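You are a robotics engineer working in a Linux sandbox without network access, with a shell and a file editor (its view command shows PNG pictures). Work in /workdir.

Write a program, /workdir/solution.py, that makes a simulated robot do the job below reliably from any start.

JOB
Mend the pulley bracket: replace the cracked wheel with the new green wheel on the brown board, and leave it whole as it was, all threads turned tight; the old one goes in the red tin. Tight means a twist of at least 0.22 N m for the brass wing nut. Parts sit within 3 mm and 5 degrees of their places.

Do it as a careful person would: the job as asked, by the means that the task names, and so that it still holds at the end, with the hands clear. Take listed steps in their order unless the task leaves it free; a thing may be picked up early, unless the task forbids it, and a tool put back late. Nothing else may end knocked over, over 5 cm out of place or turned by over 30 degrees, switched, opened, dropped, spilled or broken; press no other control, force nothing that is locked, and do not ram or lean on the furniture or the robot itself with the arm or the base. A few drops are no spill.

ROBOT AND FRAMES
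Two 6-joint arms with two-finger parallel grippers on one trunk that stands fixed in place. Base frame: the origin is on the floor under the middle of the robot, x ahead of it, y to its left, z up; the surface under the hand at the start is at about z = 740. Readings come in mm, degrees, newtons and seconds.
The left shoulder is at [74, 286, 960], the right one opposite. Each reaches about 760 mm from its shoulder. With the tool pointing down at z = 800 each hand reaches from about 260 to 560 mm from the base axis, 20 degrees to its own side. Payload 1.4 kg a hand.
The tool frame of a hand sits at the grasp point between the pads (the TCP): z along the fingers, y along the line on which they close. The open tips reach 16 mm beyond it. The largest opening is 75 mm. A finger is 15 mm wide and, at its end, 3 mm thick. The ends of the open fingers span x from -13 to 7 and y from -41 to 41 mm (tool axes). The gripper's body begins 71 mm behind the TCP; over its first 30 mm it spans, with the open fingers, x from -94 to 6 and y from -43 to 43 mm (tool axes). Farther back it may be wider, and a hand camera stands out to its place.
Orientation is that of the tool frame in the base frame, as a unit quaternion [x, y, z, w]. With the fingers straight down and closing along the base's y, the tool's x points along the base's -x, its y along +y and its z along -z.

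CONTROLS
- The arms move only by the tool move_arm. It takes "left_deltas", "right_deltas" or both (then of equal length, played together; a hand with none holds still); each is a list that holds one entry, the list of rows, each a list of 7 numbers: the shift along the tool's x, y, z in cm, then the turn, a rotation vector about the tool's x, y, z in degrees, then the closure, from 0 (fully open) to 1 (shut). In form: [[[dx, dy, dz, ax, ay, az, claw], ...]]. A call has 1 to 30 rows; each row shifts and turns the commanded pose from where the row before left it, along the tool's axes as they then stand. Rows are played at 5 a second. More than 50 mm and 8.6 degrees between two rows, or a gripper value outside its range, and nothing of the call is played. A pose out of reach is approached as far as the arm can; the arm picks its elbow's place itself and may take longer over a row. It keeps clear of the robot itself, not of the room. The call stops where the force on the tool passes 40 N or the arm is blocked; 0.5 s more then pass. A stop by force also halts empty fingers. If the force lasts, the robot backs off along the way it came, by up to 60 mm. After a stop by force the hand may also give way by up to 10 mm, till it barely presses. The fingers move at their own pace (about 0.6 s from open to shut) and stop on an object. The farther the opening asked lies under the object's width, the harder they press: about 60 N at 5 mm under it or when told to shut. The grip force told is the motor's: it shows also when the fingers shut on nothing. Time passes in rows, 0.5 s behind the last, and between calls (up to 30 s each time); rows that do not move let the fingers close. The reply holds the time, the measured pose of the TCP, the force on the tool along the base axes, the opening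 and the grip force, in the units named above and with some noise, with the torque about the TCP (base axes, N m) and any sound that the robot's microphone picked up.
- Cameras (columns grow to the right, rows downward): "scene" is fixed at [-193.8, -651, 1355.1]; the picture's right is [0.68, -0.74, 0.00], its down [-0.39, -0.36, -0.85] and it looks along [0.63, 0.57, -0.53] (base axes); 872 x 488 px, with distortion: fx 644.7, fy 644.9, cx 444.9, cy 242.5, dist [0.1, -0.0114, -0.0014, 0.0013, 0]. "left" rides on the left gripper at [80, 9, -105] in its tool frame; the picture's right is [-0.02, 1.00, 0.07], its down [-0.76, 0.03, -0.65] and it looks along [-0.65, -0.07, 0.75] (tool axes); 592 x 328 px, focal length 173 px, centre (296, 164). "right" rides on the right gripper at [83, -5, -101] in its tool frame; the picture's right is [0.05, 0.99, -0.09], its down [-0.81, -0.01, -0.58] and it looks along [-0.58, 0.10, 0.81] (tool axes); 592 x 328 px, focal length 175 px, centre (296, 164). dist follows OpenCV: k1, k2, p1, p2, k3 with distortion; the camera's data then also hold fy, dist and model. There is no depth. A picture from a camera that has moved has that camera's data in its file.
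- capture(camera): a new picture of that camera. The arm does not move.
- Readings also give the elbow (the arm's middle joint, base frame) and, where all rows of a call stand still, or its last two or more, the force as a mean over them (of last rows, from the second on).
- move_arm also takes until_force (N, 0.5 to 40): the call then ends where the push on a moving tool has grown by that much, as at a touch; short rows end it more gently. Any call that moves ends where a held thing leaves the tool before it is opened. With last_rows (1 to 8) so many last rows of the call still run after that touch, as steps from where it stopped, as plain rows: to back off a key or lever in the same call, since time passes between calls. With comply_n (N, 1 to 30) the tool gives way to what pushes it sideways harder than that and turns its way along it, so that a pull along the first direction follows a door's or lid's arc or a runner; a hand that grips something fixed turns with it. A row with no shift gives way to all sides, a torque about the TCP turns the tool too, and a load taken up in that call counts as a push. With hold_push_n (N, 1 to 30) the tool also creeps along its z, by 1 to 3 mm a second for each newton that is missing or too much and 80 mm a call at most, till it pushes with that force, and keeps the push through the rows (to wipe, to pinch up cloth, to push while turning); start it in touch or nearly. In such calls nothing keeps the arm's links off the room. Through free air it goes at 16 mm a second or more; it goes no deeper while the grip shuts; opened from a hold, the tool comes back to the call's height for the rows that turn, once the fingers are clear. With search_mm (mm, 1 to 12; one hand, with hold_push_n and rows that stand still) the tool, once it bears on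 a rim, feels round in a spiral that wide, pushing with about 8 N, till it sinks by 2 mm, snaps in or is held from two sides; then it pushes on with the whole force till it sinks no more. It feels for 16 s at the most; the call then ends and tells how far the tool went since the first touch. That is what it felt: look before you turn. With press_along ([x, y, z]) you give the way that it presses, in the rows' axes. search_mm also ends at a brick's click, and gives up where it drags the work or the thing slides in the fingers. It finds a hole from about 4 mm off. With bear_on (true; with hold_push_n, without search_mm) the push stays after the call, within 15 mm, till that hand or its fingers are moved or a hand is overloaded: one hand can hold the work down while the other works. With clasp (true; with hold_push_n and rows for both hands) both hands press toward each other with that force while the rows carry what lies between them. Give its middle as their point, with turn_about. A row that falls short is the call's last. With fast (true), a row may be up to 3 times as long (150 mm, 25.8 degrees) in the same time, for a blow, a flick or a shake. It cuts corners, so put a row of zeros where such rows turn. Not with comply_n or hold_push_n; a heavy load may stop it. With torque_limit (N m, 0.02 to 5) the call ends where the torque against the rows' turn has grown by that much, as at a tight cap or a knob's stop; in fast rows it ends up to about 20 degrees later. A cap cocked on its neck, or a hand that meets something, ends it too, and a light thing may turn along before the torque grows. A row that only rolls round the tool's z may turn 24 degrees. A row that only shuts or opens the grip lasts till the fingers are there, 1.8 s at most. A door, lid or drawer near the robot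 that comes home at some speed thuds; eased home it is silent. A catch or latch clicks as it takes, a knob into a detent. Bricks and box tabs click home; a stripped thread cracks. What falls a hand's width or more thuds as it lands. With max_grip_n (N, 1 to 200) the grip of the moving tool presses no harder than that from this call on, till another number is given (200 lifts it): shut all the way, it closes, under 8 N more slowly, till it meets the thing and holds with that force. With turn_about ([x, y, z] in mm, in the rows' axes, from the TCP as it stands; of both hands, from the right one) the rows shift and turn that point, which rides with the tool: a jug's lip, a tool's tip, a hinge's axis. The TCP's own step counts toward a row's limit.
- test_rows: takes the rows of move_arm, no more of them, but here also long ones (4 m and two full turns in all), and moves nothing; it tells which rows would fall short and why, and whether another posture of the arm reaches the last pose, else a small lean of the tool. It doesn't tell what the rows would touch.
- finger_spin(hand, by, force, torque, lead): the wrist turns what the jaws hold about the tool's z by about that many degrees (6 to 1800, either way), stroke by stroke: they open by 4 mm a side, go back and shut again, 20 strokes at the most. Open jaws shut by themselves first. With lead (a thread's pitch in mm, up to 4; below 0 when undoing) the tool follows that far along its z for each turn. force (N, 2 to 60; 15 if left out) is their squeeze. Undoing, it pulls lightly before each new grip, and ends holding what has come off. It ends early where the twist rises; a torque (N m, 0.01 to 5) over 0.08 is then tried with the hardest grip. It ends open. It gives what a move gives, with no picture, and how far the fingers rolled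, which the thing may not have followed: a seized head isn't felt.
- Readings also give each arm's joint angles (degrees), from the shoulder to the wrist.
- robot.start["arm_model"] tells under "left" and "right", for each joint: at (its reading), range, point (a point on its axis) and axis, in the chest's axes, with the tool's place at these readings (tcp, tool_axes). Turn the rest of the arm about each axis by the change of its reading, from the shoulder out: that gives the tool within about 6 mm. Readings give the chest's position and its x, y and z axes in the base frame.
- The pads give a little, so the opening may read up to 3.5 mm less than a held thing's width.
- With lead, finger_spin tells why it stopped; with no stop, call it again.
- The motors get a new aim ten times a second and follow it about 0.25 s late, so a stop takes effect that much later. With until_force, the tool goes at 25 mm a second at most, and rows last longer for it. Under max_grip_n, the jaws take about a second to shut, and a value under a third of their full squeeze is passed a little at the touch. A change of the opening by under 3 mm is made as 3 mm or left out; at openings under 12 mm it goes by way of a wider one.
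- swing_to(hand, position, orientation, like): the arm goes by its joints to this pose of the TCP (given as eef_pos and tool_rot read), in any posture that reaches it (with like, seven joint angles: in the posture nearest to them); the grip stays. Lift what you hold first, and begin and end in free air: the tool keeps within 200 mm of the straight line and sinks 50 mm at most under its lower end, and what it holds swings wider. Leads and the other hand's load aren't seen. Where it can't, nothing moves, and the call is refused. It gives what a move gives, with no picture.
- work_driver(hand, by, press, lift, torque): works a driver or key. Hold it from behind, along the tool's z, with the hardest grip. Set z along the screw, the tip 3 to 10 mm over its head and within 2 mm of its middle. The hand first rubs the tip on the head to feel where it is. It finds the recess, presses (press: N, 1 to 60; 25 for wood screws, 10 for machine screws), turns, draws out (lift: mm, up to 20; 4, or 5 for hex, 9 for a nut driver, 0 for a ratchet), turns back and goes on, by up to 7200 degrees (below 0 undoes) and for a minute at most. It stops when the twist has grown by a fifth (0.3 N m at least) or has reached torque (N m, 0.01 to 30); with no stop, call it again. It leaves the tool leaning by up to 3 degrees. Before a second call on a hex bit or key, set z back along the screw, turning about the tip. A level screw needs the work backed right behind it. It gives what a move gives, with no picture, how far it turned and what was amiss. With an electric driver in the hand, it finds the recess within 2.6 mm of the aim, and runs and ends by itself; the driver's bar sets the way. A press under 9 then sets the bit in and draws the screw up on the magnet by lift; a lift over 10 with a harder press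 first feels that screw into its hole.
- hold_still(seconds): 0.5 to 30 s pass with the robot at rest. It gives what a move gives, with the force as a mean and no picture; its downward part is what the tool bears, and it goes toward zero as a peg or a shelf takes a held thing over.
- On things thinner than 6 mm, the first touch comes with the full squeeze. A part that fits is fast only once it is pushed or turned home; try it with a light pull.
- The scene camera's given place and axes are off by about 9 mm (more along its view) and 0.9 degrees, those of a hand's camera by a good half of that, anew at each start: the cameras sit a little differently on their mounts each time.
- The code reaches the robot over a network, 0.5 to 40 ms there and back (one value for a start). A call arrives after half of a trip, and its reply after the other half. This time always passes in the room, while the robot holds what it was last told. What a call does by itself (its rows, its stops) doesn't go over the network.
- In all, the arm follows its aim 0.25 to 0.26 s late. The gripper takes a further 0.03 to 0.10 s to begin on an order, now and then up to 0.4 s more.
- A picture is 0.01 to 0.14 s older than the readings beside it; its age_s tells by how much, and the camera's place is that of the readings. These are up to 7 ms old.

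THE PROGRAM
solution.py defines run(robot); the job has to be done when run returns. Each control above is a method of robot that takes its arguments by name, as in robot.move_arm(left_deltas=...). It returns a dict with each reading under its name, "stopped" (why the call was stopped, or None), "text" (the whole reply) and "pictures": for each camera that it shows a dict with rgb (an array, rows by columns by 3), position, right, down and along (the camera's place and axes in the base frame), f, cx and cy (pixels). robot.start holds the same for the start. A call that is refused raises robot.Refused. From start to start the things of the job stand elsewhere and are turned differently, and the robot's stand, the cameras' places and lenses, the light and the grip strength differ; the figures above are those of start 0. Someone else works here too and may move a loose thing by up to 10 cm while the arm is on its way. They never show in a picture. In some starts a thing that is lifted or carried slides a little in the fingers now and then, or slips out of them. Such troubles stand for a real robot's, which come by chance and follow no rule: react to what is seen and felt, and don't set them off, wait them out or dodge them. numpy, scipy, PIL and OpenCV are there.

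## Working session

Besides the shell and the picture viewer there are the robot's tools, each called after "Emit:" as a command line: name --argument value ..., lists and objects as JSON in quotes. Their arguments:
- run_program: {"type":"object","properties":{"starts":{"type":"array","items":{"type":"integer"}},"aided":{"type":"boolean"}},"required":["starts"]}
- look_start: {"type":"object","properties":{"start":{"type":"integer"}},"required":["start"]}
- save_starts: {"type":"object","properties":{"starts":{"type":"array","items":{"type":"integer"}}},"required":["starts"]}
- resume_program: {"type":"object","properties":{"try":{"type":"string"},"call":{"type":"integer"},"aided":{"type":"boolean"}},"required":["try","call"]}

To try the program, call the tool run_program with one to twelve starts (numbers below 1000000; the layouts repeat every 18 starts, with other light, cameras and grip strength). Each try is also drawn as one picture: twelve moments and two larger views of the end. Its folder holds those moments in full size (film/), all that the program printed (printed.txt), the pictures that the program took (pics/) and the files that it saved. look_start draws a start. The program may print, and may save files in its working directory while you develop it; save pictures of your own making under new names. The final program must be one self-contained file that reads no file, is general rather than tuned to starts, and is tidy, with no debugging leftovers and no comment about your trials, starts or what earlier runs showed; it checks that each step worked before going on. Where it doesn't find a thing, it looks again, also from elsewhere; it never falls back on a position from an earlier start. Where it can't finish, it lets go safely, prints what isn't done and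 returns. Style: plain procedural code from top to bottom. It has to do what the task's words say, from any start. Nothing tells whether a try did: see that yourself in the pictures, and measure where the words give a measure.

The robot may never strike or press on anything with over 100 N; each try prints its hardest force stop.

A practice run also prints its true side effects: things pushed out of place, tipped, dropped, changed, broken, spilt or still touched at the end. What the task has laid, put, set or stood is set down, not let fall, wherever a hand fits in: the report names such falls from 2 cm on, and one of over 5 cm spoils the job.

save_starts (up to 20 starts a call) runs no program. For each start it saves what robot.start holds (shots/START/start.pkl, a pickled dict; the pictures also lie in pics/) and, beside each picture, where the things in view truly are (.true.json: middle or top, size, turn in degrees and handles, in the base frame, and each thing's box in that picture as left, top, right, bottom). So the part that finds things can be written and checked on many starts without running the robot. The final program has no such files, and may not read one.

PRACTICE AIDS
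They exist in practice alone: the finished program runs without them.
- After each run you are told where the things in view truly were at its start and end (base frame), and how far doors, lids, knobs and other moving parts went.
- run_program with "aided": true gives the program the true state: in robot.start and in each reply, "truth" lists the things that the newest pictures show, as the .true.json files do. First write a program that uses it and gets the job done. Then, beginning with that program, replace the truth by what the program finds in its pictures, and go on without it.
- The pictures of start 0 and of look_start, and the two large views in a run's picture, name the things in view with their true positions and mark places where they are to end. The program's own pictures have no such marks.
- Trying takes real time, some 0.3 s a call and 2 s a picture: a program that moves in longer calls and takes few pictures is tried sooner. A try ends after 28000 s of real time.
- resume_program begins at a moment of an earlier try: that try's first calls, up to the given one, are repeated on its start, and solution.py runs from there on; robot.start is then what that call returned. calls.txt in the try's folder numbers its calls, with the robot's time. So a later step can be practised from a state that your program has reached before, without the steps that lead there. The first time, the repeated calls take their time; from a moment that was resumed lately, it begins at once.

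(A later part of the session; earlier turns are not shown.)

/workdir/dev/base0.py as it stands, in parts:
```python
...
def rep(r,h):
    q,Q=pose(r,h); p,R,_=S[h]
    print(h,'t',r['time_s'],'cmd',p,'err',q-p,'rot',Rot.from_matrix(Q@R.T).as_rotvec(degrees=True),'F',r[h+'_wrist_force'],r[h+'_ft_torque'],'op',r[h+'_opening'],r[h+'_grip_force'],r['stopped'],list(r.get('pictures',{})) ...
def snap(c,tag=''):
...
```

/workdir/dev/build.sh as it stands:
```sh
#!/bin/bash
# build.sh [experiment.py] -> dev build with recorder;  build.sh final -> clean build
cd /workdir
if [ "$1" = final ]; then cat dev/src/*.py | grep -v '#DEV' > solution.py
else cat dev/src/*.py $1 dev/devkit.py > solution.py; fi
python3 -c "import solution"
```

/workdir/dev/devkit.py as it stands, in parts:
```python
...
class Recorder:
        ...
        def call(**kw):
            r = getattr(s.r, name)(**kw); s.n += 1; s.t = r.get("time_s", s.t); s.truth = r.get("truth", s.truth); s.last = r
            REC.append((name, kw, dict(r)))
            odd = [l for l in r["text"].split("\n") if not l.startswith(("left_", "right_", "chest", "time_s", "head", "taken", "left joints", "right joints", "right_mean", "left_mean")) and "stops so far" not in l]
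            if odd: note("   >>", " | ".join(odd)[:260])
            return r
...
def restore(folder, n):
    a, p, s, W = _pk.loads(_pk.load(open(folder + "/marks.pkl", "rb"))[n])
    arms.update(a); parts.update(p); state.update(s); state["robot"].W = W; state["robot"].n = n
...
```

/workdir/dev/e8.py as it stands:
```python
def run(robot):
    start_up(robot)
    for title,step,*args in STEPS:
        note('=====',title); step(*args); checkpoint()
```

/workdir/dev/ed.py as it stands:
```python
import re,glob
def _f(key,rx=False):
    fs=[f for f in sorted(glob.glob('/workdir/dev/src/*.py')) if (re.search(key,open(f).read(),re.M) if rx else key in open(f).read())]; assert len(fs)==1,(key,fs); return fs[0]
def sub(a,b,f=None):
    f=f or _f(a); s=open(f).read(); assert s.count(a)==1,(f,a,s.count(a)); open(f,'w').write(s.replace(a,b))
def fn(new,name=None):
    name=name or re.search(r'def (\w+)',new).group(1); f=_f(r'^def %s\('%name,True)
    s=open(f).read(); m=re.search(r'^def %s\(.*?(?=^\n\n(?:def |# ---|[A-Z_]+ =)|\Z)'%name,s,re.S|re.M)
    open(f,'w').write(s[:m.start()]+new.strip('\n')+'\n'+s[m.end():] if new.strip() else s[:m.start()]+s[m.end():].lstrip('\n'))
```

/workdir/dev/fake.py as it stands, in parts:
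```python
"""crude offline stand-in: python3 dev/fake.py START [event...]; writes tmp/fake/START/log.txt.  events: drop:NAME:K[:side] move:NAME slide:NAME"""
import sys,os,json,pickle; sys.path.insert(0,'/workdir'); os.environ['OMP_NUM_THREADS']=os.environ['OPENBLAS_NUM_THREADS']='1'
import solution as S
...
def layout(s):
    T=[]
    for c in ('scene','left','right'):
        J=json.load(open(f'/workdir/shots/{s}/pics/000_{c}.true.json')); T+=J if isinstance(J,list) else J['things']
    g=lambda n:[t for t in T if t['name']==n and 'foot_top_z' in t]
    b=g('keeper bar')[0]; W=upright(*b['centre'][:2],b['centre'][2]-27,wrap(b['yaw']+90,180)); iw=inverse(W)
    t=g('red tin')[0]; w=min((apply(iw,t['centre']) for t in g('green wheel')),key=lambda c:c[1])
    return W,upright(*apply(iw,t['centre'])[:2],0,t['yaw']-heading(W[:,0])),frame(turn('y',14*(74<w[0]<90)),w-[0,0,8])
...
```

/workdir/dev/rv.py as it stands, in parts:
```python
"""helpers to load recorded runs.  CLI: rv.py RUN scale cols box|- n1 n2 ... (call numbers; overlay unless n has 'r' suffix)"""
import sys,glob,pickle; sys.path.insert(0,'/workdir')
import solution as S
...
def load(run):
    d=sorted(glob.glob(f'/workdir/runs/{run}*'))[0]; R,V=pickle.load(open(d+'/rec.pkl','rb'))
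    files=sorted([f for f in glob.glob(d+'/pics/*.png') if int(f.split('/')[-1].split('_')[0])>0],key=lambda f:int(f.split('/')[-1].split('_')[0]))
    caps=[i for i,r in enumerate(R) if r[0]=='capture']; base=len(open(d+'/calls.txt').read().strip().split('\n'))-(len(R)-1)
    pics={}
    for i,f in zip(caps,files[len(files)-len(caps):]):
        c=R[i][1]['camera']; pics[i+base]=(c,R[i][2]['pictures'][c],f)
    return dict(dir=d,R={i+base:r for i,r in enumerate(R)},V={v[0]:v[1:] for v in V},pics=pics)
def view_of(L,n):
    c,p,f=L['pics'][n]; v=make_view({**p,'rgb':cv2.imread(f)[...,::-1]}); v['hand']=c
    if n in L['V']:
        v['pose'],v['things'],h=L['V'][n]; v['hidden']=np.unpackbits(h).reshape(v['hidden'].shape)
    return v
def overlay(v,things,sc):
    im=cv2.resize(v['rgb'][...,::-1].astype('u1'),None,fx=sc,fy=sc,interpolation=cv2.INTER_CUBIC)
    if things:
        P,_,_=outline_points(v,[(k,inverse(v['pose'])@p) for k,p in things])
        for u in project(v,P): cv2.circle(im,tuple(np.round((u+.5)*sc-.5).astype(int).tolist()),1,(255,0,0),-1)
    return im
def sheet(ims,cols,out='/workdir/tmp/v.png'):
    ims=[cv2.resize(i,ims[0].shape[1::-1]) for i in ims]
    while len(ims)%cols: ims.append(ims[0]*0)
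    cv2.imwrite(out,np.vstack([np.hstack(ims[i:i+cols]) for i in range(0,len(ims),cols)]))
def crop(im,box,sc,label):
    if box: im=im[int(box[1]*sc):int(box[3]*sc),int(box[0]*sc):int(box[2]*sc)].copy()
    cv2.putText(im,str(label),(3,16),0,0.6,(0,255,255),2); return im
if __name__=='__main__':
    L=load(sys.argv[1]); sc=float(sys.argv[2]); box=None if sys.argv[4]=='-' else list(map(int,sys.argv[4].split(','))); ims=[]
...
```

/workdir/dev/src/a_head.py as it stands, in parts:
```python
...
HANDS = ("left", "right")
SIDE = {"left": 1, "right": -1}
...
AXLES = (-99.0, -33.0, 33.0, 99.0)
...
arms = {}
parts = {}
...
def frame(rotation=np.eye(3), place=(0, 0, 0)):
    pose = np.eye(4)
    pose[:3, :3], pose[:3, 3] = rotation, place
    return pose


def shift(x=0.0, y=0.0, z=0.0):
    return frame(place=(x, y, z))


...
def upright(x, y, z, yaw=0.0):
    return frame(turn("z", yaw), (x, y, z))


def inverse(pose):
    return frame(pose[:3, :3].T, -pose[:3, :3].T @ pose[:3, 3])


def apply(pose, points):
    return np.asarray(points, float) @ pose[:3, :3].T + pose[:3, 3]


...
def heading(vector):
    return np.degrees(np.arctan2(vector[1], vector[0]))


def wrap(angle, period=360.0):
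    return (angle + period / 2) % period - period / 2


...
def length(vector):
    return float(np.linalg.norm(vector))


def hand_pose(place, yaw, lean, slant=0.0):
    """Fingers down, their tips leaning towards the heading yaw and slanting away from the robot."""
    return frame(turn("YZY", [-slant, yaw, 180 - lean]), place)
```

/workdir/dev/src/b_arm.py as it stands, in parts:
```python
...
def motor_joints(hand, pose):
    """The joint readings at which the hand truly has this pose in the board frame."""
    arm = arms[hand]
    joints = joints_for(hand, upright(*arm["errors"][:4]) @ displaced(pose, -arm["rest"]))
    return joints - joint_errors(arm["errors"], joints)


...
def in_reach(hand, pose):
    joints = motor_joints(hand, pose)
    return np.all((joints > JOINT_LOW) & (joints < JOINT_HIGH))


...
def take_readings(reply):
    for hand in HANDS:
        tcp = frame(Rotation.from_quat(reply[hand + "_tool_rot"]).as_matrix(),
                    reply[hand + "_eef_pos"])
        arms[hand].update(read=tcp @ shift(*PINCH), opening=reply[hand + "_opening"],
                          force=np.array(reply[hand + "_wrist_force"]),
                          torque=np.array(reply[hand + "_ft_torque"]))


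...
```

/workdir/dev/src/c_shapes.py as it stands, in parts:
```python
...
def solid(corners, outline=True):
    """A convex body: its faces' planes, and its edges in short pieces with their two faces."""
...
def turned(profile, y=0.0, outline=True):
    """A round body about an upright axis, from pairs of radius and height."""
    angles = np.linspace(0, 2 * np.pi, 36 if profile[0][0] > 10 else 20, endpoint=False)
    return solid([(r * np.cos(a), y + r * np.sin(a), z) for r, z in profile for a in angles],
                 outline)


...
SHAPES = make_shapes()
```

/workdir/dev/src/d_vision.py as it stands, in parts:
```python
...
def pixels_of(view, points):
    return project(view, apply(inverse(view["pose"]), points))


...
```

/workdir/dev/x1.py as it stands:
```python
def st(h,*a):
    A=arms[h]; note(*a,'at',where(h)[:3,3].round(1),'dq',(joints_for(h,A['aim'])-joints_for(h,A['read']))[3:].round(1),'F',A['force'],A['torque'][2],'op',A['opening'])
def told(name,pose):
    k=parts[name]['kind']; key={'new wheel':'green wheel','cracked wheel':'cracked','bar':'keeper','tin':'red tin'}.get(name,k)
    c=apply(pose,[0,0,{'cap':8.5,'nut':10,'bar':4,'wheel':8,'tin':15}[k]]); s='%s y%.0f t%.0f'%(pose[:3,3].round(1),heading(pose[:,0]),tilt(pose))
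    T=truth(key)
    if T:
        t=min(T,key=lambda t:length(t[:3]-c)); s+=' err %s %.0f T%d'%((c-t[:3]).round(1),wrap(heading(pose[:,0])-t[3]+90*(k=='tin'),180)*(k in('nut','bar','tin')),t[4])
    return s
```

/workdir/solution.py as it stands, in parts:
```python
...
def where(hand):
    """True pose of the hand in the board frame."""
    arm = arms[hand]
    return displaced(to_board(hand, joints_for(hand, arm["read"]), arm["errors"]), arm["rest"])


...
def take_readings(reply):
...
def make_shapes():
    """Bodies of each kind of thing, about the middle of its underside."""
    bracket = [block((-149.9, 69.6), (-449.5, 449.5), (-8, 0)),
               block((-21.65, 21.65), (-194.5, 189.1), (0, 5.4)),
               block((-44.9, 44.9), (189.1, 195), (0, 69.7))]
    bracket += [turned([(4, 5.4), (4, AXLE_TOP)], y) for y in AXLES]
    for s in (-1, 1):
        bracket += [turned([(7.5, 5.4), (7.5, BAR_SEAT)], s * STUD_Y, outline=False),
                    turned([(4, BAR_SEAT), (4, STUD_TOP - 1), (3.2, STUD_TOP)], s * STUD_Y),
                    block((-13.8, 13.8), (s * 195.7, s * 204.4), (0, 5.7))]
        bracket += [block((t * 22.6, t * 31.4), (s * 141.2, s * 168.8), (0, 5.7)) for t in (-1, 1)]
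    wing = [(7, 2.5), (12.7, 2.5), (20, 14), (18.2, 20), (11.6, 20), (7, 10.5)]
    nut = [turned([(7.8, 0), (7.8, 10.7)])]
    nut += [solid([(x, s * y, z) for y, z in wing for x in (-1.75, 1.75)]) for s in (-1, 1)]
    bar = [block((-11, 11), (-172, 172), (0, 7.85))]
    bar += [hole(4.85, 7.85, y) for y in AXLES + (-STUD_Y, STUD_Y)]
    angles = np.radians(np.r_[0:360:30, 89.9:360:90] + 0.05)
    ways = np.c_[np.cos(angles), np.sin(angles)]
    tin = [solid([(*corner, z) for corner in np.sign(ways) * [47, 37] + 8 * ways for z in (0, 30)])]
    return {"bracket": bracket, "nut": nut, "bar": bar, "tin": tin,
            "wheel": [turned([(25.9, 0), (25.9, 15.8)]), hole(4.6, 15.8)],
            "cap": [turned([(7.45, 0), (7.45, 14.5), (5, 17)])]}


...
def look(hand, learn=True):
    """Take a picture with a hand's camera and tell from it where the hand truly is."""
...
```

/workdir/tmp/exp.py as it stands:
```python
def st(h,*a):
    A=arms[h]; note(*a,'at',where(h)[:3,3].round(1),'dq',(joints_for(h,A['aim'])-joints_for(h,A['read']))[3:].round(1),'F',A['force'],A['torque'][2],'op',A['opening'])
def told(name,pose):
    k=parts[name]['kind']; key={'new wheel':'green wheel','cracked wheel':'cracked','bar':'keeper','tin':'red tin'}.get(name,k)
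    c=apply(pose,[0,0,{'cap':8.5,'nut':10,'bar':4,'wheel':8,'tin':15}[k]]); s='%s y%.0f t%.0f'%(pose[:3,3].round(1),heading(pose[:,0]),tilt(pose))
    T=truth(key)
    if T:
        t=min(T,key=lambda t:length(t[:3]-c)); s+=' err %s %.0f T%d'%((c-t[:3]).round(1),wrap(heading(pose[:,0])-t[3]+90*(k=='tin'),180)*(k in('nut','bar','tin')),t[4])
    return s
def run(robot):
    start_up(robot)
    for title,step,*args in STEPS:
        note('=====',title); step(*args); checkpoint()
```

```bash
cd /workdir && cat > dev/tr.py <<'E'
"""tr.py RUN a b name... : per call truth (board frame at start) of named things + hand readings"""
import sys,pickle; sys.path.insert(0,'/workdir'); sys.path.insert(0,'/workdir/dev')
from rv import *
L=load(sys.argv[1]); M=pickle.load(open(L['dir']+'/marks.pkl','rb')); W=pickle.loads(list(M.values())[0])[3]
for i in range(int(sys.argv[2]),int(sys.argv[3])+1):
    n,kw,r=L['R'][i]; s='%d '%i
    if n=='capture': continue
    for h in HANDS:
        if h+'_deltas' in kw: s+='%s%d %s F%s T%.2f op%.0f '%(h[0],len(kw[h+'_deltas'][0]),apply(inverse(W),r[h+'_eef_pos']).round().astype(int),np.round(r[h+'_wrist_force']).astype(int),r[h+'_ft_torque'][2],r[h+'_opening'])
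    for name in sys.argv[4:]:
        sg={'+':1,'-':-1}.get(name[-1],0); name=name.rstrip('+-')
        for t in r.get('truth',[]):
            if name in t['name'] and 'foot_top_z' in t and apply(inverse(W),t['centre'])[1]*sg>=0: s+='| %s y%.0f t%d '%(apply(inverse(W),t['centre']).round().astype(int),wrap(t['yaw']+90-heading(W[:,0])),t['tilt'])
    print(' '.join(s.split()).replace('[ ','['))
E
python3 dev/tr.py 016_start14 780 790 nut+ 'line br'; echo; python3 dev/tr.py 016_start8 432 448 nut+ 'line br'; python3 dev/tr.py 016_start8 455 467 'line br'; dev/lg 016_start1 130 | sed -n '/undo the left/,$p' | grep -v 'push\|File\|^ ' | head -30
```

```text
780 l1 [0 147 56] F[2 -2 2] T0.27 op14 | [-1 153 42] y-129 t0 | [-2 -2 35] y-1 t0
781 l3 [0 147 56] F[-1 2 0] T-0.17 op14 | [-1 153 42] y-129 t0 | [-2 -2 35] y-1 t0
782 l2 [0 147 56] F[-2 1 0] T-0.02 op28 | [-1 153 42] y-129 t0 | [-2 -2 35] y-1 t0
783 l3 [-1 148 77] F[0 0 -1] T0.01 op28 | [-1 153 42] y-129 t0 | [-2 -2 35] y-1 t0
785 l9 [-2 144 58] F[-2 0 2] T-0.03 op52 | [-1 153 42] y-129 t0 | [-2 -2 35] y-1 t0
787 l3 [-1 144 56] F[0 -3 5] T0.00 op52 | [-1 153 42] y-129 t0 | [-2 -2 35] y-1 t0
788 l1 [-1 144 55] F[-5 -3 4] T0.04 op52 | [-1 153 42] y-129 t0 | [-2 -2 35] y-1 t0
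789 l1 [-1 144 55] F[-2 -5 5] T-0.08 op52 | [-1 153 42] y-129 t0 | [-2 -2 35] y-1 t0
790 l2 [0 150 54] F[-3 0 3] T-0.02 op14 | [-2 154 42] y-90 t0 | [-2 -1 35] y0 t0

432 l8 [-2 153 54] F[0 0 2] T-0.01 op52 | [-1 154 42] y6 t0 | [-1 0 35] y0 t0
434 l1 [-2 152 52] F[0 -2 2] T0.02 op52 | [-1 154 42] y6 t0 | [-1 0 35] y0 t0
435 l1 [-1 152 50] F[2 -2 3] T-0.03 op51 | [-1 154 42] y6 t0 | [-1 0 35] y0 t0
436 l1 [-1 152 51] F[2 -2 2] T0.07 op51 | [-1 154 42] y6 t0 | [-1 0 35] y0 t0
437 l2 [-2 155 50] F[-2 0 0] T0.00 op39 | [-1 154 42] y6 t0 | [-1 0 35] y0 t0
438 l17 [-2 155 50] F[2 1 0] T-0.07 op39 | [-1 155 41] y-15 t0 | [-1 0 35] y0 t0
439 l1 [-2 155 50] F[0 -2 -1] T0.21 op39 | [-1 155 41] y-15 t0 | [-1 0 35] y0 t0
440 l1 [-2 155 51] F[2 -2 -1] T0.30 op39 | [-1 155 41] y-15 t0 | [-1 0 35] y0 t0
441 l1 [-2 154 50] F[2 -2 1] T0.48 op39 | [-1 155 41] y-16 t0 | [-1 0 35] y0 t0
442 l1 [-2 154 51] F[3 -2 -2] T0.46 op39 | [-1 155 41] y-16 t0 | [-1 0 35] y0 t0
443 l1 [-2 154 51] F[3 -3 -2] T0.49 op39 | [-1 155 41] y-16 t0 | [-1 0 35] y0 t0
444 l1 [-2 154 51] F[2 -2 -3] T0.46 op39 | [-1 155 41] y-16 t0 | [-1 0 35] y0 t0
445 l3 [-2 155 50] F[3 -1 4] T-0.08 op39 | [-1 155 41] y-15 t0 | [-1 0 35] y0 t0
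446 l2 [-2 152 50] F[-1 -5 0] T0.14 op51 | [-1 157 41] y-15 t0 | [-1 2 35] y0 t0
447 l3 [-4 159 68] F[2 0 -14] T0.32 op51 | [-3 167 57] y-15 t3 | [-2 12 43] y0 t2
448 r13 [-122 -187 50] F[-1 -1 1] T0.00 op32 | [-3 167 56] y-15 t3 | [-2 12 43] y0 t2
455 r4 [-153 -180 134] F[0 -1 0] T0.04 op32 | [-2 12 43] y0 t2
457 r5 [-73 -177 138] F[-2 -1 0] T-0.05 op32 | [-2 12 43] y0 t2
459 r7 [-153 -300 137] F[4 1 0] T-0.01 op32 | [-2 12 43] y0 t2
461 r10 [-160 -44 138] F[0 1 1] T-0.03 op32 | [-2 12 43] y0 t2
463 r11 [-72 -304 138] F[0 1 1] T0.03 op32 | [-2 12 38] y0 t2
465 r10 [-79 -39 147] F[-4 -3 0] T0.02 op32 | [-2 12 38] y0 t2
467 r11 [-125 -175 58] F[-1 1 1] T-0.01 op32 | [-2 12 38] y0 t2
[127 185s] ===== undo the left nut
[127 185s] fork 12
[129 188s] look left 0.83 614 [-0.53 0.15 -2.42 -0.53 -0.44 -0.02]
[131 190s] look left 0.89 1073 [0.51 -1.06 0.88 0.24 -0.5 -0.15]
[133 192s] look left 0.90 645 [-0.82 -3.1 -1.94 -0.27 0.54 -0.31]
[134 192s] look left 0.91 643 [0.22 -2.54 -0.35 -0.14 0.09 -0.26]
[134 192s] nut 0.93 [0 155 30.9] y0 t0 err [1 0.1 -1.1] 0 T0 31.50 0.00
[149 259s] look left 0.87 1266 [0.23 1.19 0.94 0.22 -0.26 0.16]
[149 259s] nut 0.79 [0 155.1 38.5] y77 t0 err [1.2 -0.8 -0.5] -1 T0 39.00 -109.29
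[151 261s] look left 0.92 1168 [1.08 1.78 2.1 0.12 -0.45 0.16]
[154 263s] look left 0.90 1155 [-0.51 -0.33 -0.88 0.05 0.02 -0.14]
[154 263s] grip left nut 14.90 0.81 [-0.3 154.6 39] y-102 t0 err [0.7 -0.3 0] -1 T0 [1.3 -0.4 -6.5]
[159 270s] look left 0.93 826 [-0.62 -2.36 -0.31 0.38 0.67 -0.04]
[159 270s] load left nut 0.62 19 0.80 [-0.3 0.2 -0.8 -0.4 -0.6 -0.1] [-119.7 132.2 12.3] y-117 t1 err [-1.7 -0.3 2.3] 0 T1
[166 276s] look left 0.94 798 [0.99 1.98 -1.75 -0.02 -0.04 0.13]
[166 276s] see left nut 0.72 33 [-116.4 134.1 0] y-118 t0 err [0 -1.6 0] 1 T0
[166 276s] CHECKPOINT 166
[166 276s] ===== lift the keeper bar off
[168 279s] look left 0.93 686 [-1.61 -0.88 1.92 -0.28 -0.18 -0.15]
[169 279s] look right 0.96 741 [1.1 2.74 -1.78 0.6 -0.36 0.03]
[169 279s] Traceback (most recent call last):
<run_path>.Failed: the bar is out of reach

[169 279s] real 681.53 cpu 10.50
```

```bash
cd /workdir && cat > tmp/r3.py <<'E'
import sys,pickle; sys.path.insert(0,'/workdir'); sys.path.insert(0,'/workdir/dev')
from rv import *
P=lambda r,h: frame(Rotation.from_quat(r[h+'_tool_rot']).as_matrix(),r[h+'_eef_pos'])
for run in '015_start1 015_start5 015_start6 016_start1 016_start6 016_start8 016_start14 016_start3 016_start10'.split():
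    L=load(run); out=[]
    for i,(n,kw,r) in L['R'].items():
        if n=='move_arm' and i<95 and ('other arm' in r['text'] or 'pop' in r['text']):
            out.append('%d%s '%(i,'X' if 'other arm' in r['text'] else '')+str([int(length(apply(P(r,'left'),p)-apply(P(r,'right'),p))) for p in ((0,0,0),(-44,0,-90),(-90,0,-90),(-44,0,-166),(80,0,-105))]))
    print(run,*out)
a,p,s,W=pickle.loads(pickle.load(open('runs/016_start1/marks.pkl','rb'))[166]); arms.update(a); parts.update(p)
for h in HANDS:
    for sl in (0,4,8): print(h,sl,motor_joints(h,hand_pose((0,SIDE[h]*131,95),-90*SIDE[h],30,sl)).round(),arms[h]['errors'][4:].round(1))
print([(l,s) for l in (20,25,30,35,38) for s in [next((s for s in range(25) if in_reach('left',hand_pose((0,131,95),-90,l,s))),None)]])
E
python3 tmp/r3.py
```

```text
015_start1 41 [157, 172, 148, 207, 252] 81 [149, 139, 109, 157, 232]
015_start5 40 [153, 140, 108, 157, 237] 78 [142, 129, 94, 149, 233]
015_start6 31X [151, 126, 84, 139, 242]
016_start1 41 [161, 178, 161, 209, 238] 79 [148, 149, 154, 148, 138]
016_start6 31X [152, 145, 144, 140, 147]
016_start8 39 [140, 149, 153, 152, 138] 73 [140, 161, 142, 197, 232]
016_start14 42 [138, 153, 136, 184, 217] 82 [144, 144, 144, 146, 146]
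016_start3 40 [138, 145, 148, 149, 138] 77 [143, 163, 145, 198, 232]
016_start10 38 [145, 148, 147, 151, 153] 77 [145, 161, 143, 192, 226]
left 0 [-30.  77.  12.  83.  28.  67.] [ 0.4  1.8 -4.7  1.1  1.8  1.1]
left 4 [-30.  77.  12.  79.  26.  67.] [ 0.4  1.8 -4.7  1.1  1.8  1.1]
left 8 [-30.  67.  32.  65.  25.  67.] [ 0.4  1.8 -4.7  1.1  1.8  1.1]
right 0 [ -4.  35.  89.  50. -30. -81.] [-0.5  0.5  1.   0.1 -2.5  0.5]
right 4 [ -4.  32.  95.  44. -30. -80.] [-0.5  0.5  1.   0.1 -2.5  0.5]
right 8 [ -4.  29. 101.  37. -29. -80.] [-0.5  0.5  1.   0.1 -2.5  0.5]
[(20, 12), (25, 10), (30, 8), (35, 6), (38, 6)]
```

```bash
cd /workdir
cat > tmp/v1.py <<'E'
import sys; sys.path.insert(0,'/workdir/dev')
from rv import *
ims=[]
for run,n,k,p in [('016_start10',753,'cap',upright(-120,197,0)),('016_start10',750,'cap',upright(-120,197,0)),('016_start10',756,'cap',upright(-120,197,0)),('016_start14',1031,'cap',upright(-119.7,195.7,0)),
  ('016_start14',432,'nut',upright(0,-155,31.5,94)),('016_start14',372,'nut',upright(0,-155,31.6,144)),('016_start3',409,'nut',upright(0,155,34.6,71)),('016_start3',436,'nut',upright(0,155,31.7,14))]:
    v=view_of(load(run),n); c=pixels_of(v,apply(p,[0,0,10])).round(); box=[c[0]-30,c[1]-28,c[0]+30,c[1]+28]
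    ims+=[crop(overlay(v,t,4),box,4,n) for t in (None,[(k,p)])]
sheet(ims[0:8:2]+ims[1:8:2]+ims[8::2]+ims[9::2],4)
E
python3 tmp/v1.py
```

```text
(no output)
```

View /workdir/tmp/v.png

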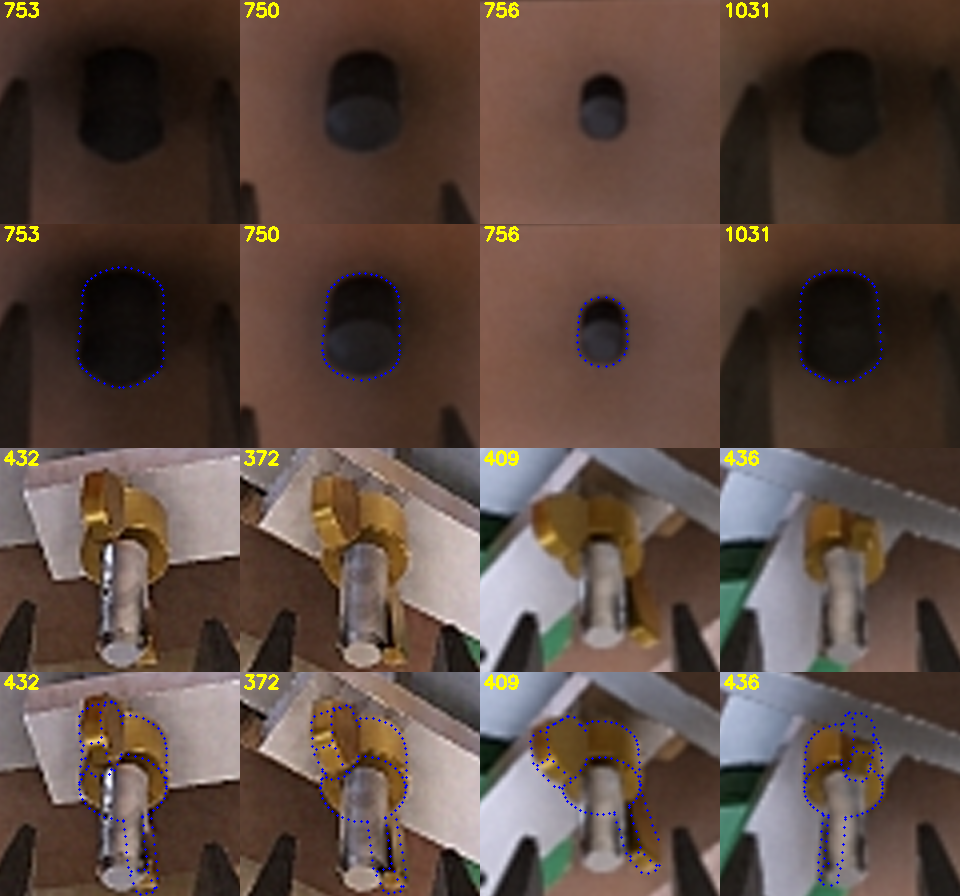

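```bash
cd /workdir && cat >> dev/rv.py <<'E'
def bracket_frame(L,n):
    """true board frame at call n, from the truth of the parts that stay on the bracket (mean over nearby calls)"""
    W0=pickle.loads(list(pickle.load(open(L['dir']+'/marks.pkl','rb')).values())[0])[3] if 'W' not in L else L['W']; L['W']=W0
    A=[];B=[]
    for i in range(max(n-2,min(L['R'])),min(n+3,max(L['R']))):
        for t in L['R'][i][2].get('truth',[]):
            if 'foot_top_z' not in t: continue
            c=apply(inverse(W0),t['centre'])
            if abs(c[0])<6 and t['name'] in('green wheel','washing line bracket','cracked wheel','brass wing nut') and c[2]<50 and abs(c[1])<170 and not('wheel' in t['name'] and c[2]>16):
                y=min((0,-155,155)+AXLES,key=lambda y:abs(y-c[1])); A.append(y); B.append(c[:2]-[0,y])
    A=np.array(A);B=np.array(B); k=np.polyfit(A,B[:,0],1) if np.ptp(A)>100 else (0,B[:,0].mean())
    return W0@upright(k[1],B[:,1].mean(),0,-np.degrees(k[0])*0.5)
def true_parts(L,n,name):
    W=bracket_frame(L,n)
    return [(apply(inverse(W),t['centre']),wrap(t['yaw']+90-heading(W[:,0])),t['tilt']) for t in L['R'][n][2].get('truth',[]) if name in t['name'] and 'foot_top_z' in t]
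E
python3 - <<'E'
s=open('/workdir/dev/rv.py').read(); i=s.index("if __name__"); j=s.index("def bracket_frame"); open('/workdir/dev/rv.py','w').write(s[:i]+s[j:]+s[i:j])
E
cat > tmp/n1.py <<'E'
import sys; sys.path.insert(0,'/workdir/dev')
from rv import *
np.set_printoptions(precision=2,suppress=True)
D=[]
for run in '016_start1 016_start3 016_start10 016_start14 016_start8'.split():
    L=load(run); seen=set()
    for n in L['V']:
        if run.endswith('8') and n>440: break
        v=None
        for c,yaw,t in true_parts(L,n,'nut'):
            cam=L['V'][n][0][:3,3]
            if length(cam-c)>200 or t>1: continue
            if abs(c[0])<3 and c[2]<42.6: p=upright(0,np.sign(c[1])*155,31.5,yaw)
            elif c[0]<-100 and c[2]<11: p=upright(c[0],c[1],0,yaw)
            else: continue
            key=(round(p[1,3]/20),round(yaw/10),*np.round(cam/15))
            if key in seen or any(length(k[0][:2]-c[:2])<5 for k in true_parts(L,n,'cap')): continue
            seen.add(key); v=v or view_of(L,n); D.append((run,n,v,p))
print(len(D)); pickle.dump([(r,n,p) for r,n,v,p in D],open('/workdir/tmp/nutviews.pkl','wb'))
def shape(q):
    wing=[(7,q[3]),(q[4],q[5]),(q[6],q[7]),(q[8],q[9]),(q[10],q[9]),(7,q[11])]
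    return [turned([(q[0],0),(q[12],q[1])])]+[solid([(x,s*y,z) for y,z in wing for x in(-q[2],q[2])]) for s in(-1,1)]
K=6; C=[]
for run,n,v,p in D:
    c=pixels_of(v,apply(p,[0,0,10])).round().astype(int); x0,y0=c-36
    if x0<0 or y0<0 or x0>520 or y0>256: continue
    l=v['light'][y0:y0+72,x0:x0+72]+0.002; b=(l[...,1]-l[...,2])/(l[...,1]+l[...,2])
    def draw(bodies,pose,v=v,o=(x0,y0)):
        m=np.zeros((72*K,72*K),'u1')
        for B in bodies: cv2.fillConvexPoly(m,cv2.convexHull(((pixels_of(v,apply(pose,B['corners']))-o+.5)*K-.5).round().astype('i4')),255)
        return cv2.GaussianBlur(cv2.resize(m,(72,72),interpolation=cv2.INTER_AREA).astype('f4')/255,(0,0),0.6)
    m=draw(SHAPES['nut'],p); ok=(v['hidden'][y0:y0+72,x0:x0+72]==0)&(draw([turned([(4.6,8),(4.6,33 if p[2,3] else 10)])],p)<0.05)
    near=cv2.dilate(m,np.ones((9,9)))>0.5
    if (ok&(m>.9)).sum()<60: continue
    hi,lo=np.median(b[ok&(m>.9)]),np.percentile(b[ok&near&(m<.02)],75); C.append([draw,p,np.clip((b-lo)/(hi-lo)*1.4-.2,0,1),ok&near])
def cost(sh,c,p=None): return (np.abs(c[0](sh,c[1] if p is None else p)-c[2])*c[3]).sum()
q=np.array([7.8,10.7,1.75,2.5,12.7,2.5,20,14,18.2,20,11.6,10.5,7.8])
for step in (1,.5,.5,.25,.12):
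    sh=shape(q)
    for c in C:
        if c[1][2,3]==0: c[1]=min((shift(a,b)@c[1] for a in(-step,0,step) for b in(-step,0,step)),key=lambda p:cost(sh,c,p))
    best=sum(cost(sh,c) for c in C)
    for j in range(len(q)):
        for d in(step,-step):
            while True:
                t=q.copy(); t[j]+=d; sh=shape(t); e=sum(cost(sh,c) for c in C)
                if e>=best: break
                q,best=t,e
    print(step,best/len(C),q)
E
python3 tmp/n1.py
```

```text
149
1 109.66419 [ 6.8   9.7   1.75  3.5  12.7   3.5  20.   13.   17.2  20.   12.6  10.5   7.8 ]
0.5 103.71965 [ 6.8  10.2   1.75  2.5  12.7   3.5  20.   13.   17.7  19.5  12.6  10.5   7.8 ]
0.5 102.33347 [ 6.8  10.2   1.75  2.5  12.7   3.5  20.   12.5  18.2  19.5  12.6  10.5   7.8 ]
0.25 101.24519 [ 7.05  9.95  1.75  2.5  12.7   3.5  20.   12.5  18.2  19.5  12.35 10.    7.8 ]
0.12 100.36211 [ 7.05  9.95  1.75  2.5  12.58  3.5  19.88 12.14 18.2  19.5  12.35 10.    7.92]
```

```bash
cd /workdir && for s in 3 8 10 14; do echo == $s; dev/lg 016_start$s 125 | grep 'new wheel\|see tin\|spot tin' | grep -v 'load\|thread\|===' | cut -c1-110; done; for s in 1 3 8 10 14; do dev/lg 016_start$s | grep '\] load' | awk '{ for(i=1;i<=NF;i++) if ($i ~ /^[01]\.[0-9][0-9]$/) {a=$i; b=$(i+2); break}; if (b>a+0.1 || a<0.7) print }' | cut -c1-150; done
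```

```text
== 3
[8 8s] spot tin [1.5 1.5 4.2 4.2] 0.81 158 [-43.5 333.2 0] y1 t0 err [2.4 0.5 0] 0 T0
[16 15s] spot new wheel [0.4] 0.99 99 [-113.5 -296.2 0] y0 t0 err [0 0.6 0] 0 T0
[207 308s] see tin 0.66 160 [-43.7 334 0] y2 t0 err [2.1 1.3 0] 0 T0
[220 320s] see new wheel 1.00 129 [-113.6 -296.4 0] y-1 t0 err [-0.1 0.4 0] 0 T0
[224 323s] see new wheel 0.96 125 [-113.5 -295.9 0] y0 t0 err [0 0.9 0] 0 T0
[227 325s] grip new wheel 50.70 0.92 [-113 -297 0] y0 t0 err [-0.5 0.8 0] 0 T0 [0.1 0 -11.6]
== 8
[8 8s] spot tin [4.5 1.3 1.3 1.3] 0.69 139 [-44.8 329.1 0] y99 t0 err [2.4 -0.4 0] 0 T0
[16 16s] spot new wheel [4.3 1.4] 0.97 75 [3.7 -344.2 0] y54 t0 err [0.2 0.3 0] 0 T0
[205 305s] see tin 0.74 179 [-45.1 329.9 0] y98 t0 err [3.2 0.4 0] -1 T0
[219 319s] see new wheel 0.98 128 [3.9 -344.3 0] y54 t0 err [0.4 0.2 0] 0 T0
[222 321s] see new wheel 0.92 127 [3.9 -344.4 0] y55 t0 err [0.4 0.1 0] 0 T0
[225 323s] grip new wheel 50.00 0.87 [3.7 -345 0] y54 t0 err [0.3 0.5 0] 0 T0 [0.2 0 -9.9]
== 10
[8 7s] spot tin [4.6 4.4 1.6 1.6] 0.74 154 [-36.4 348.2 0] y131 t0 err [2.5 1.1 0] 0 T0
[16 16s] spot new wheel [0.9] 0.99 93 [-15.8 -352.7 0] y23 t0 err [0.3 0.1 0] 0 T0
[204 308s] see tin 0.84 225 [-36.8 348.1 0] y131 t0 err [2.1 0.9 0] 0 T0
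[216 321s] see new wheel 0.98 155 [-15.5 -352.6 0] y24 t0 err [0.6 0.2 0] 0 T0
[221 324s] see new wheel 0.95 157 [-15.6 -352.8 0] y23 t0 err [0.5 0 0] 0 T0
[223 326s] grip new wheel 49.50 0.95 [-14.4 -353.6 0] y23 t0 err [1 0.5 0] 0 T0 [0.4 0 -11.9]
== 14
[8 12s] spot tin [4 4 1.6 1.6] 0.58 93 [-21.1 360.3 0] y133 t0 err [2.1 1.3 0] 0 T0
[10 13s] spot tin [5.9 4 5.5 1.2] 0.83 158 [-23.2 358.8 0] y133 t0 err [0 -0.2 0] 0 T0
[18 21s] spot new wheel [0.9] 1.00 60 [107.7 -322.2 -8.5] y4 t1 err [1.3 -0.1 -0.5] 0 T0
[228 343s] see tin 0.60 145 [-22.8 358.8 0] y133 t0 err [0.4 -0.2 0] 0 T0
[230 346s] spot tin [5.9 2.9 1 1] 0.56 83 [-18.5 358.4 0] y133 t0 err [4.7 -0.6 0] 0 T0
[232 347s] spot tin [2.9 2.9 2.9 2.9 3.6 3 3.9 2] 0.63 53 [-20.5 359.1 0] y136 t0 err [2.7 0.1 0] 3 T0
[234 350s] see tin 0.61 145 [-22 359.8 0] y135 t0 err [1.1 0.8 0] 1 T0
[248 365s] see new wheel 0.97 148 [107 -322.3 -8] y4 t0 err [0.6 -0.2 0] 0 T0
[251 367s] see new wheel 0.99 159 [106.8 -321.4 -7.6] y5 t0 err [0.5 0.7 0.4] 0 T0
[255 370s] grip new wheel 50.80 1.00 [107.7 -320.7 -7] y6 t1 err [1.4 0.3 0] 0 T0 [0.5 0 -11.5]
[45 53s] load right cap 0.71 12 1.00 [1.7 0.2 -1.4 0.4 -3.6 0] [-120.8 -194.4 15.7] y6 t0 err [0.2 -0.9 0.2] 0 T0
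[83 93s] load left cap 0.77 13 1.00 [3.5 -1 -1.8 -0.5 -2.4 0.1] [-123.4 197.6 18.1] y-21 t1 err [-3.7 0.4 3.6] 0 T1
[159 270s] load left nut 0.62 19 0.80 [-0.3 0.2 -0.8 -0.4 -0.6 -0.1] [-119.7 132.2 12.3] y-117 t1 err [-1.7 -0.3 2.3] 0 T1
[46 48s] load right cap 0.77 9 1.00 [1.2 0.5 -1.1 1.3 -3.2 0] [-120.1 -197 17.6] y22 t1 err [-1.3 0 2.1] 0 T0
[82 88s] load left cap 0.56 9 1.00 [1.6 -0.4 -1.5 -1.1 -4.6 0] [-120.6 195.7 16.5] y-13 t1 err [-0.3 1.4 1] 0 T1
[161 264s] load left nut 0.67 30 0.79 [-0.6 0.1 -0.3 0.1 0 -0.6] [-120 135.8 13.3] y-112 t0 err [-0.5 0.6 1.3] 0 T0
[43 46s] load right cap 0.79 10 1.00 [1.4 0.6 -1 2.1 -4 0] [-120.4 -195.3 16.5] y28 t0 err [-0.5 -0.5 2] 0 T0
[78 84s] load left cap 0.59 8 1.00 [1.2 -0.3 -1.1 -0.7 -3.6 0] [-121.8 195.5 15.7] y-11 t1 err [-0.4 0.7 2.2] 0 T1
[514 696s] load left cap 0.83 13 1.00 [1.4 -0.5 -1 -1.1 -3.6 -0.1] [0.2 155.7 75.7] y62 t5 err [1.1 -9.5 -3.8] 0 T0
[42 46s] load right cap 0.75 13 1.00 [2.7 0.4 -2.7 0.3 -2.5 0] [-120.1 -196.6 17.7] y10 t1 err [-1.3 -0.8 2.2] 0 T1
[81 87s] load left cap 0.60 10 1.00 [1.5 -0.9 -1.5 -2.2 -3.8 0] [-120.5 197.4 16.9] y-28 t0 err [-0.1 0.7 1.4] 0 T0
[160 264s] load left nut 0.35 17 0.45 [-0.4 0 0.4 0.5 -0.1 -1] [-120 138.5 14] y-129 t1 err [-1.1 0.9 0] 9 T1
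[636 722s] load left nut 0.56 29 0.88 [0.7 -0.2 -0.5 -0.5 -0.3 1.5] [-1.6 154.1 77.2] y-116 t1 err [2 1.6 -0.8] -1 T0
[47 54s] load right cap 0.56 8 1.00 [1.3 0.8 -1.3 2.1 -3.6 0] [-121.8 -196.5 15.3] y30 t1 err [-0.7 -1.4 1.8] 0 T0
[86 95s] load left cap 0.59 8 1.00 [1.2 -0.3 -1.3 -0.8 -3.5 0] [-123.3 197.7 15.2] y-11 t0 err [-0.8 -0.1 0.7] 0 T1
```

```bash
cd /workdir && cat > tmp/v1.py <<'E'
import sys; sys.path.insert(0,'/workdir/dev')
from rv import *
L=load('016_start3'); v=view_of(L,460); a=overlay(v,v['things'],2)
v=view_of(L,207); b=overlay(v,[('tin',upright(-45.8,332.7,0,2))],2)
cv2.imwrite('/workdir/tmp/v.png',np.vstack([a[80:],b[100:480]]))
E
python3 tmp/v1.py
```

```text
(no output)
```

View /workdir/tmp/v.png

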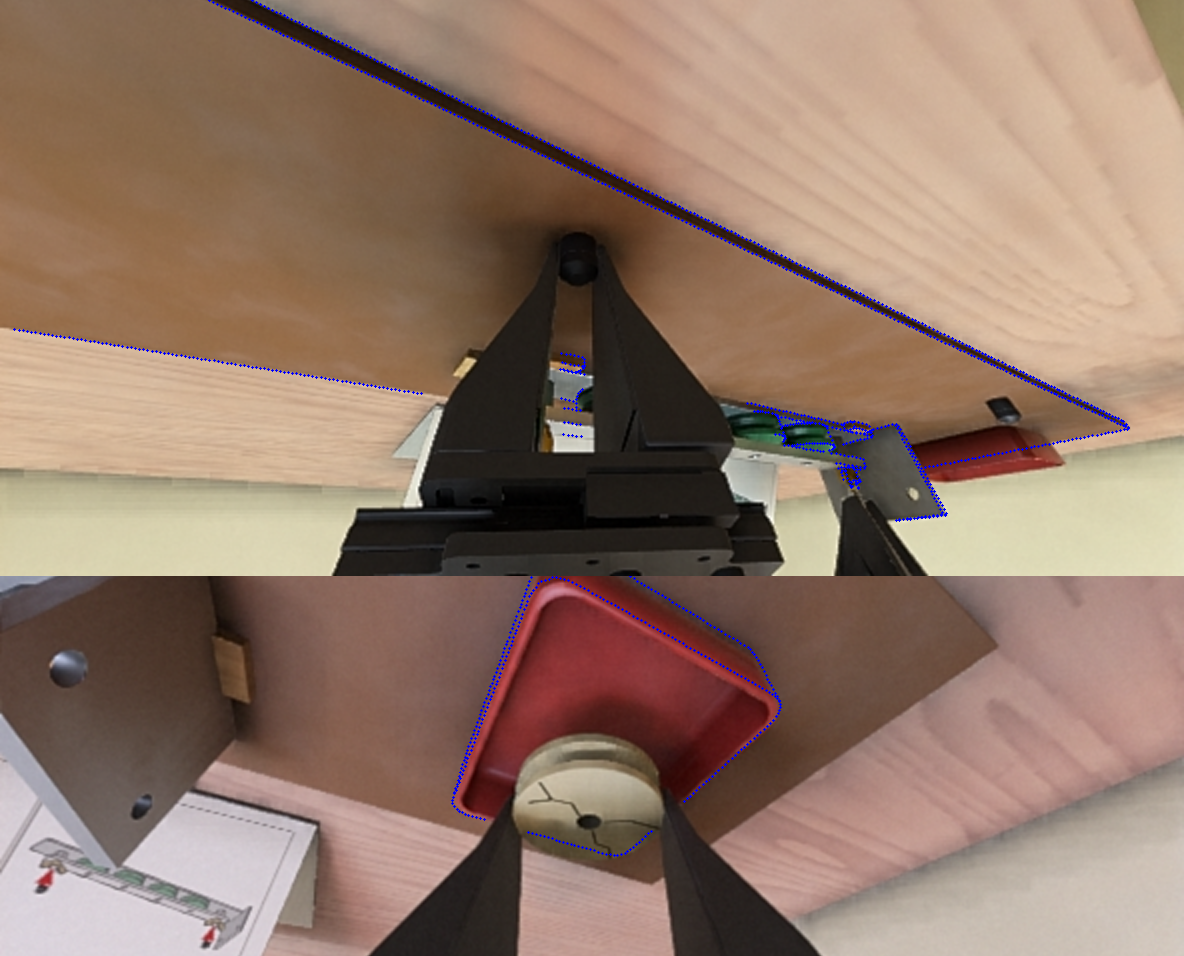

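```bash
cd /workdir && python3 - <<'E'
import sys; sys.path.insert(0,'/workdir/dev')
from ed import *
sub("wing = [(7, 2.5), (12.7, 2.5), (20, 14), (18.2, 20), (11.6, 20), (7, 10.5)]","wing = [(7, 2.5), (12.6, 3.2), (20, 12.4), (18.2, 19.8), (12.2, 19.8), (7, 9.9)]")
sub("nut = [turned([(7.8, 0), (7.8, 10.7)])]","nut = [turned([(7.8, 0), (7.8, 10)])]")
sub("tin = [solid([(*corner, z) for corner in np.sign(ways) * [47, 37] + 8 * ways for z in (0, 30)])]",
"""tin = [solid([(*corner, z) for radius, z in ((5, 0), (8, 29.5))
                  for corner in np.sign(ways) * [47, 37] + radius * ways])]""")
E
cat dev/x1.py dev/e8.py > tmp/exp.py; dev/build.sh tmp/exp.py
cat > dev/replay.py <<'E'
"""replay the looks of recorded aided runs with the current vision code; metric = spread of a held part's true place in the camera frame"""
import sys,os; os.environ['OMP_NUM_THREADS']=os.environ['OPENBLAS_NUM_THREADS']='1'; sys.path.insert(0,'/workdir/dev')
from rv import *
np.set_printoptions(precision=1,suppress=True,linewidth=200)
def replay(run,last=10**6):
    L=load(run); M=pickle.load(open(L['dir']+'/marks.pkl','rb')); n0=min(M); a,p,s,W=pickle.loads(M[n0]); arms.update(a); parts.clear()
    S.note=lambda *a,**k:None; held={h:[] for h in HANDS}; out=[]; shares=[]
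    for n in range(n0+1,min(max(L['R']),last)):
        name,kw,r=L['R'][n]
        if name!='capture':
            take_readings(r)
            for h in HANDS:
                arms[h]['g']=r[h+'_grip_force']>15 and r[h+'_opening']>8
                if not arms[h]['g'] and held[h]:
                    E=held[h]; held[h]=[]
                    for e in E[1:2]: out.append((E[0][0]+(' off' if abs(E[0][1][0])<5 and abs(E[0][1][1])<160 else ' on'),apply(e[2]@inverse(E[0][2]),E[0][1])-e[1]))
            continue
        if n not in L['V']: continue
        h=kw['camera']; v=view_of(L,n); S.photograph=lambda h:v; S.fixed_things=lambda:v['things']; S.look(h,learn=not arms[h]['g'] or bool(held[h]))
        if arms[h]['g']:
            for k in('cap','nut','wheel'):
                for c,_,_ in true_parts(L,n,k):
                    if length(c-where(h)[:3,3])<10: held[h].append((k,c,v['pose']))
    return out
def score(runs=(('016_start1',999),('016_start3',999),('016_start8',425),('016_start10',999),('016_start14',9999))):
    O=[o for r in runs for o in replay(*r)]; s=''
    for k in sorted({o[0] for o in O}):
        E=np.array([o[1] for o in O if o[0]==k]); s+='%s %s %.1f | '%(k,E.mean(0),np.sqrt((E**2).sum(1).mean()))
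    return ' '.join(s.split())
if __name__=='__main__':
    src=open('/workdir/solution.py').read()
    import inspect
    for a in sys.argv[1:]:
        f,old,new=a.split('@@'); t=inspect.getsource(getattr(S,f)); assert old in t; exec(t.replace(old,new.replace('\\n','\n')),S.__dict__)
    print([a.split('@@')[2][-50:] for a in sys.argv[1:]],'\n  ',score())
E
(python3 dev/replay.py & python3 dev/replay.py 'locate_camera@@[3, 3, 3, 0.7, 0.7, 0.7]@@[.7, 1, .5, 0.15, 0.15, 0.15]'; wait)
```

```text
[] 
   cap off [-1.7 0.1 2.1] 3.1 | cap on [ 2.1 0.6 -3.2] 4.4 | nut off [-1.2 -0.2 1.2] 2.1 | nut on [ 1.3 -0. -1.1] 2.3 | wheel off [-0.1 0.3 -0. ] 0.9 | wheel on [ 0.8 0.2 -0.5] 1.2 |
['[.7, 1, .5, 0.15, 0.15, 0.15]'] 
   cap off [-0.9 0.1 0.6] 1.5 | cap on [ 0.9 0.5 -1.1] 1.8 | nut off [-0.8 -0.1 0.5] 1.2 | nut on [ 0.9 -0. -0.5] 1.4 | wheel off [-0.2 0.2 0.1] 0.9 | wheel on [ 0.6 0.3 -0.3] 1.1 |
```

```bash
cd /workdir && sed -i "s|    print(\[a.split|    S.SHAPES.update(S.make_shapes())\n    print([a.split|" dev/replay.py
P='locate_camera@@[3, 3, 3, 0.7, 0.7, 0.7]@@[.7, 1, .5, 0.15, 0.15, 0.15]'
Q='make_shapes@@    wing = [(7@@    top=bracket[0]["ends"][:,:,2].max(axis=1)>-1; bracket[0].update(ends=bracket[0]["ends"][top],faces=bracket[0]["faces"][top])\n    wing = [(7'
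(python3 dev/replay.py "$Q" & python3 dev/replay.py 'make_shapes@@(-8, 0)@@(-7.6, 0)'; wait; python3 dev/replay.py "$P" "$Q" & python3 dev/replay.py "$P" 'make_shapes@@(-8, 0)@@(-7.6, 0)'; wait)
```

```text
['p],faces=bracket[0]["faces"][top])\\n    wing = [(7'] 
   cap off [-0.5 0.1 0.4] 1.1 | cap on [-0. 0.7 -0.4] 1.2 | nut off [-0.5 -0.1 0. ] 0.9 | nut on [ 0.5 -0. -0.1] 1.2 | wheel off [-0.1 0.3 -0. ] 0.9 | wheel on [ 0.7 0.2 -0.4] 1.2 |
['(-7.6, 0)'] 
   cap off [-0.9 0.1 0.8] 1.6 | cap on [ 0.5 0.8 -1.1] 1.7 | nut off [-0.7 -0.1 0.4] 1.1 | nut on [ 0.7 -0. -0.3] 1.3 | wheel off [-0.1 0.3 -0. ] 0.9 | wheel on [ 0.7 0.2 -0.4] 1.2 |
['[.7, 1, .5, 0.15, 0.15, 0.15]', 'p],faces=bracket[0]["faces"][top])\\n    wing = [(7'] 
   cap off [-0.5 0.1 0.3] 1.1 | cap on [-0.1 0.5 -0.2] 0.9 | nut off [-0.4 -0.1 0. ] 0.8 | nut on [ 0.4 -0. -0. ] 1.0 | wheel off [-0.2 0.3 0. ] 0.9 | wheel on [ 0.5 0.3 -0.3] 1.0 |
['[.7, 1, .5, 0.15, 0.15, 0.15]', '(-7.6, 0)'] 
   cap off [-0.7 0.2 0.4] 1.3 | cap on [ 0.2 0.4 -0.4] 1.0 | nut off [-0.6 -0.1 0.2] 0.9 | nut on [ 0.5 -0. -0.1] 1.1 | wheel off [-0.2 0.3 0. ] 0.9 | wheel on [ 0.5 0.3 -0.3] 1.0 |
```

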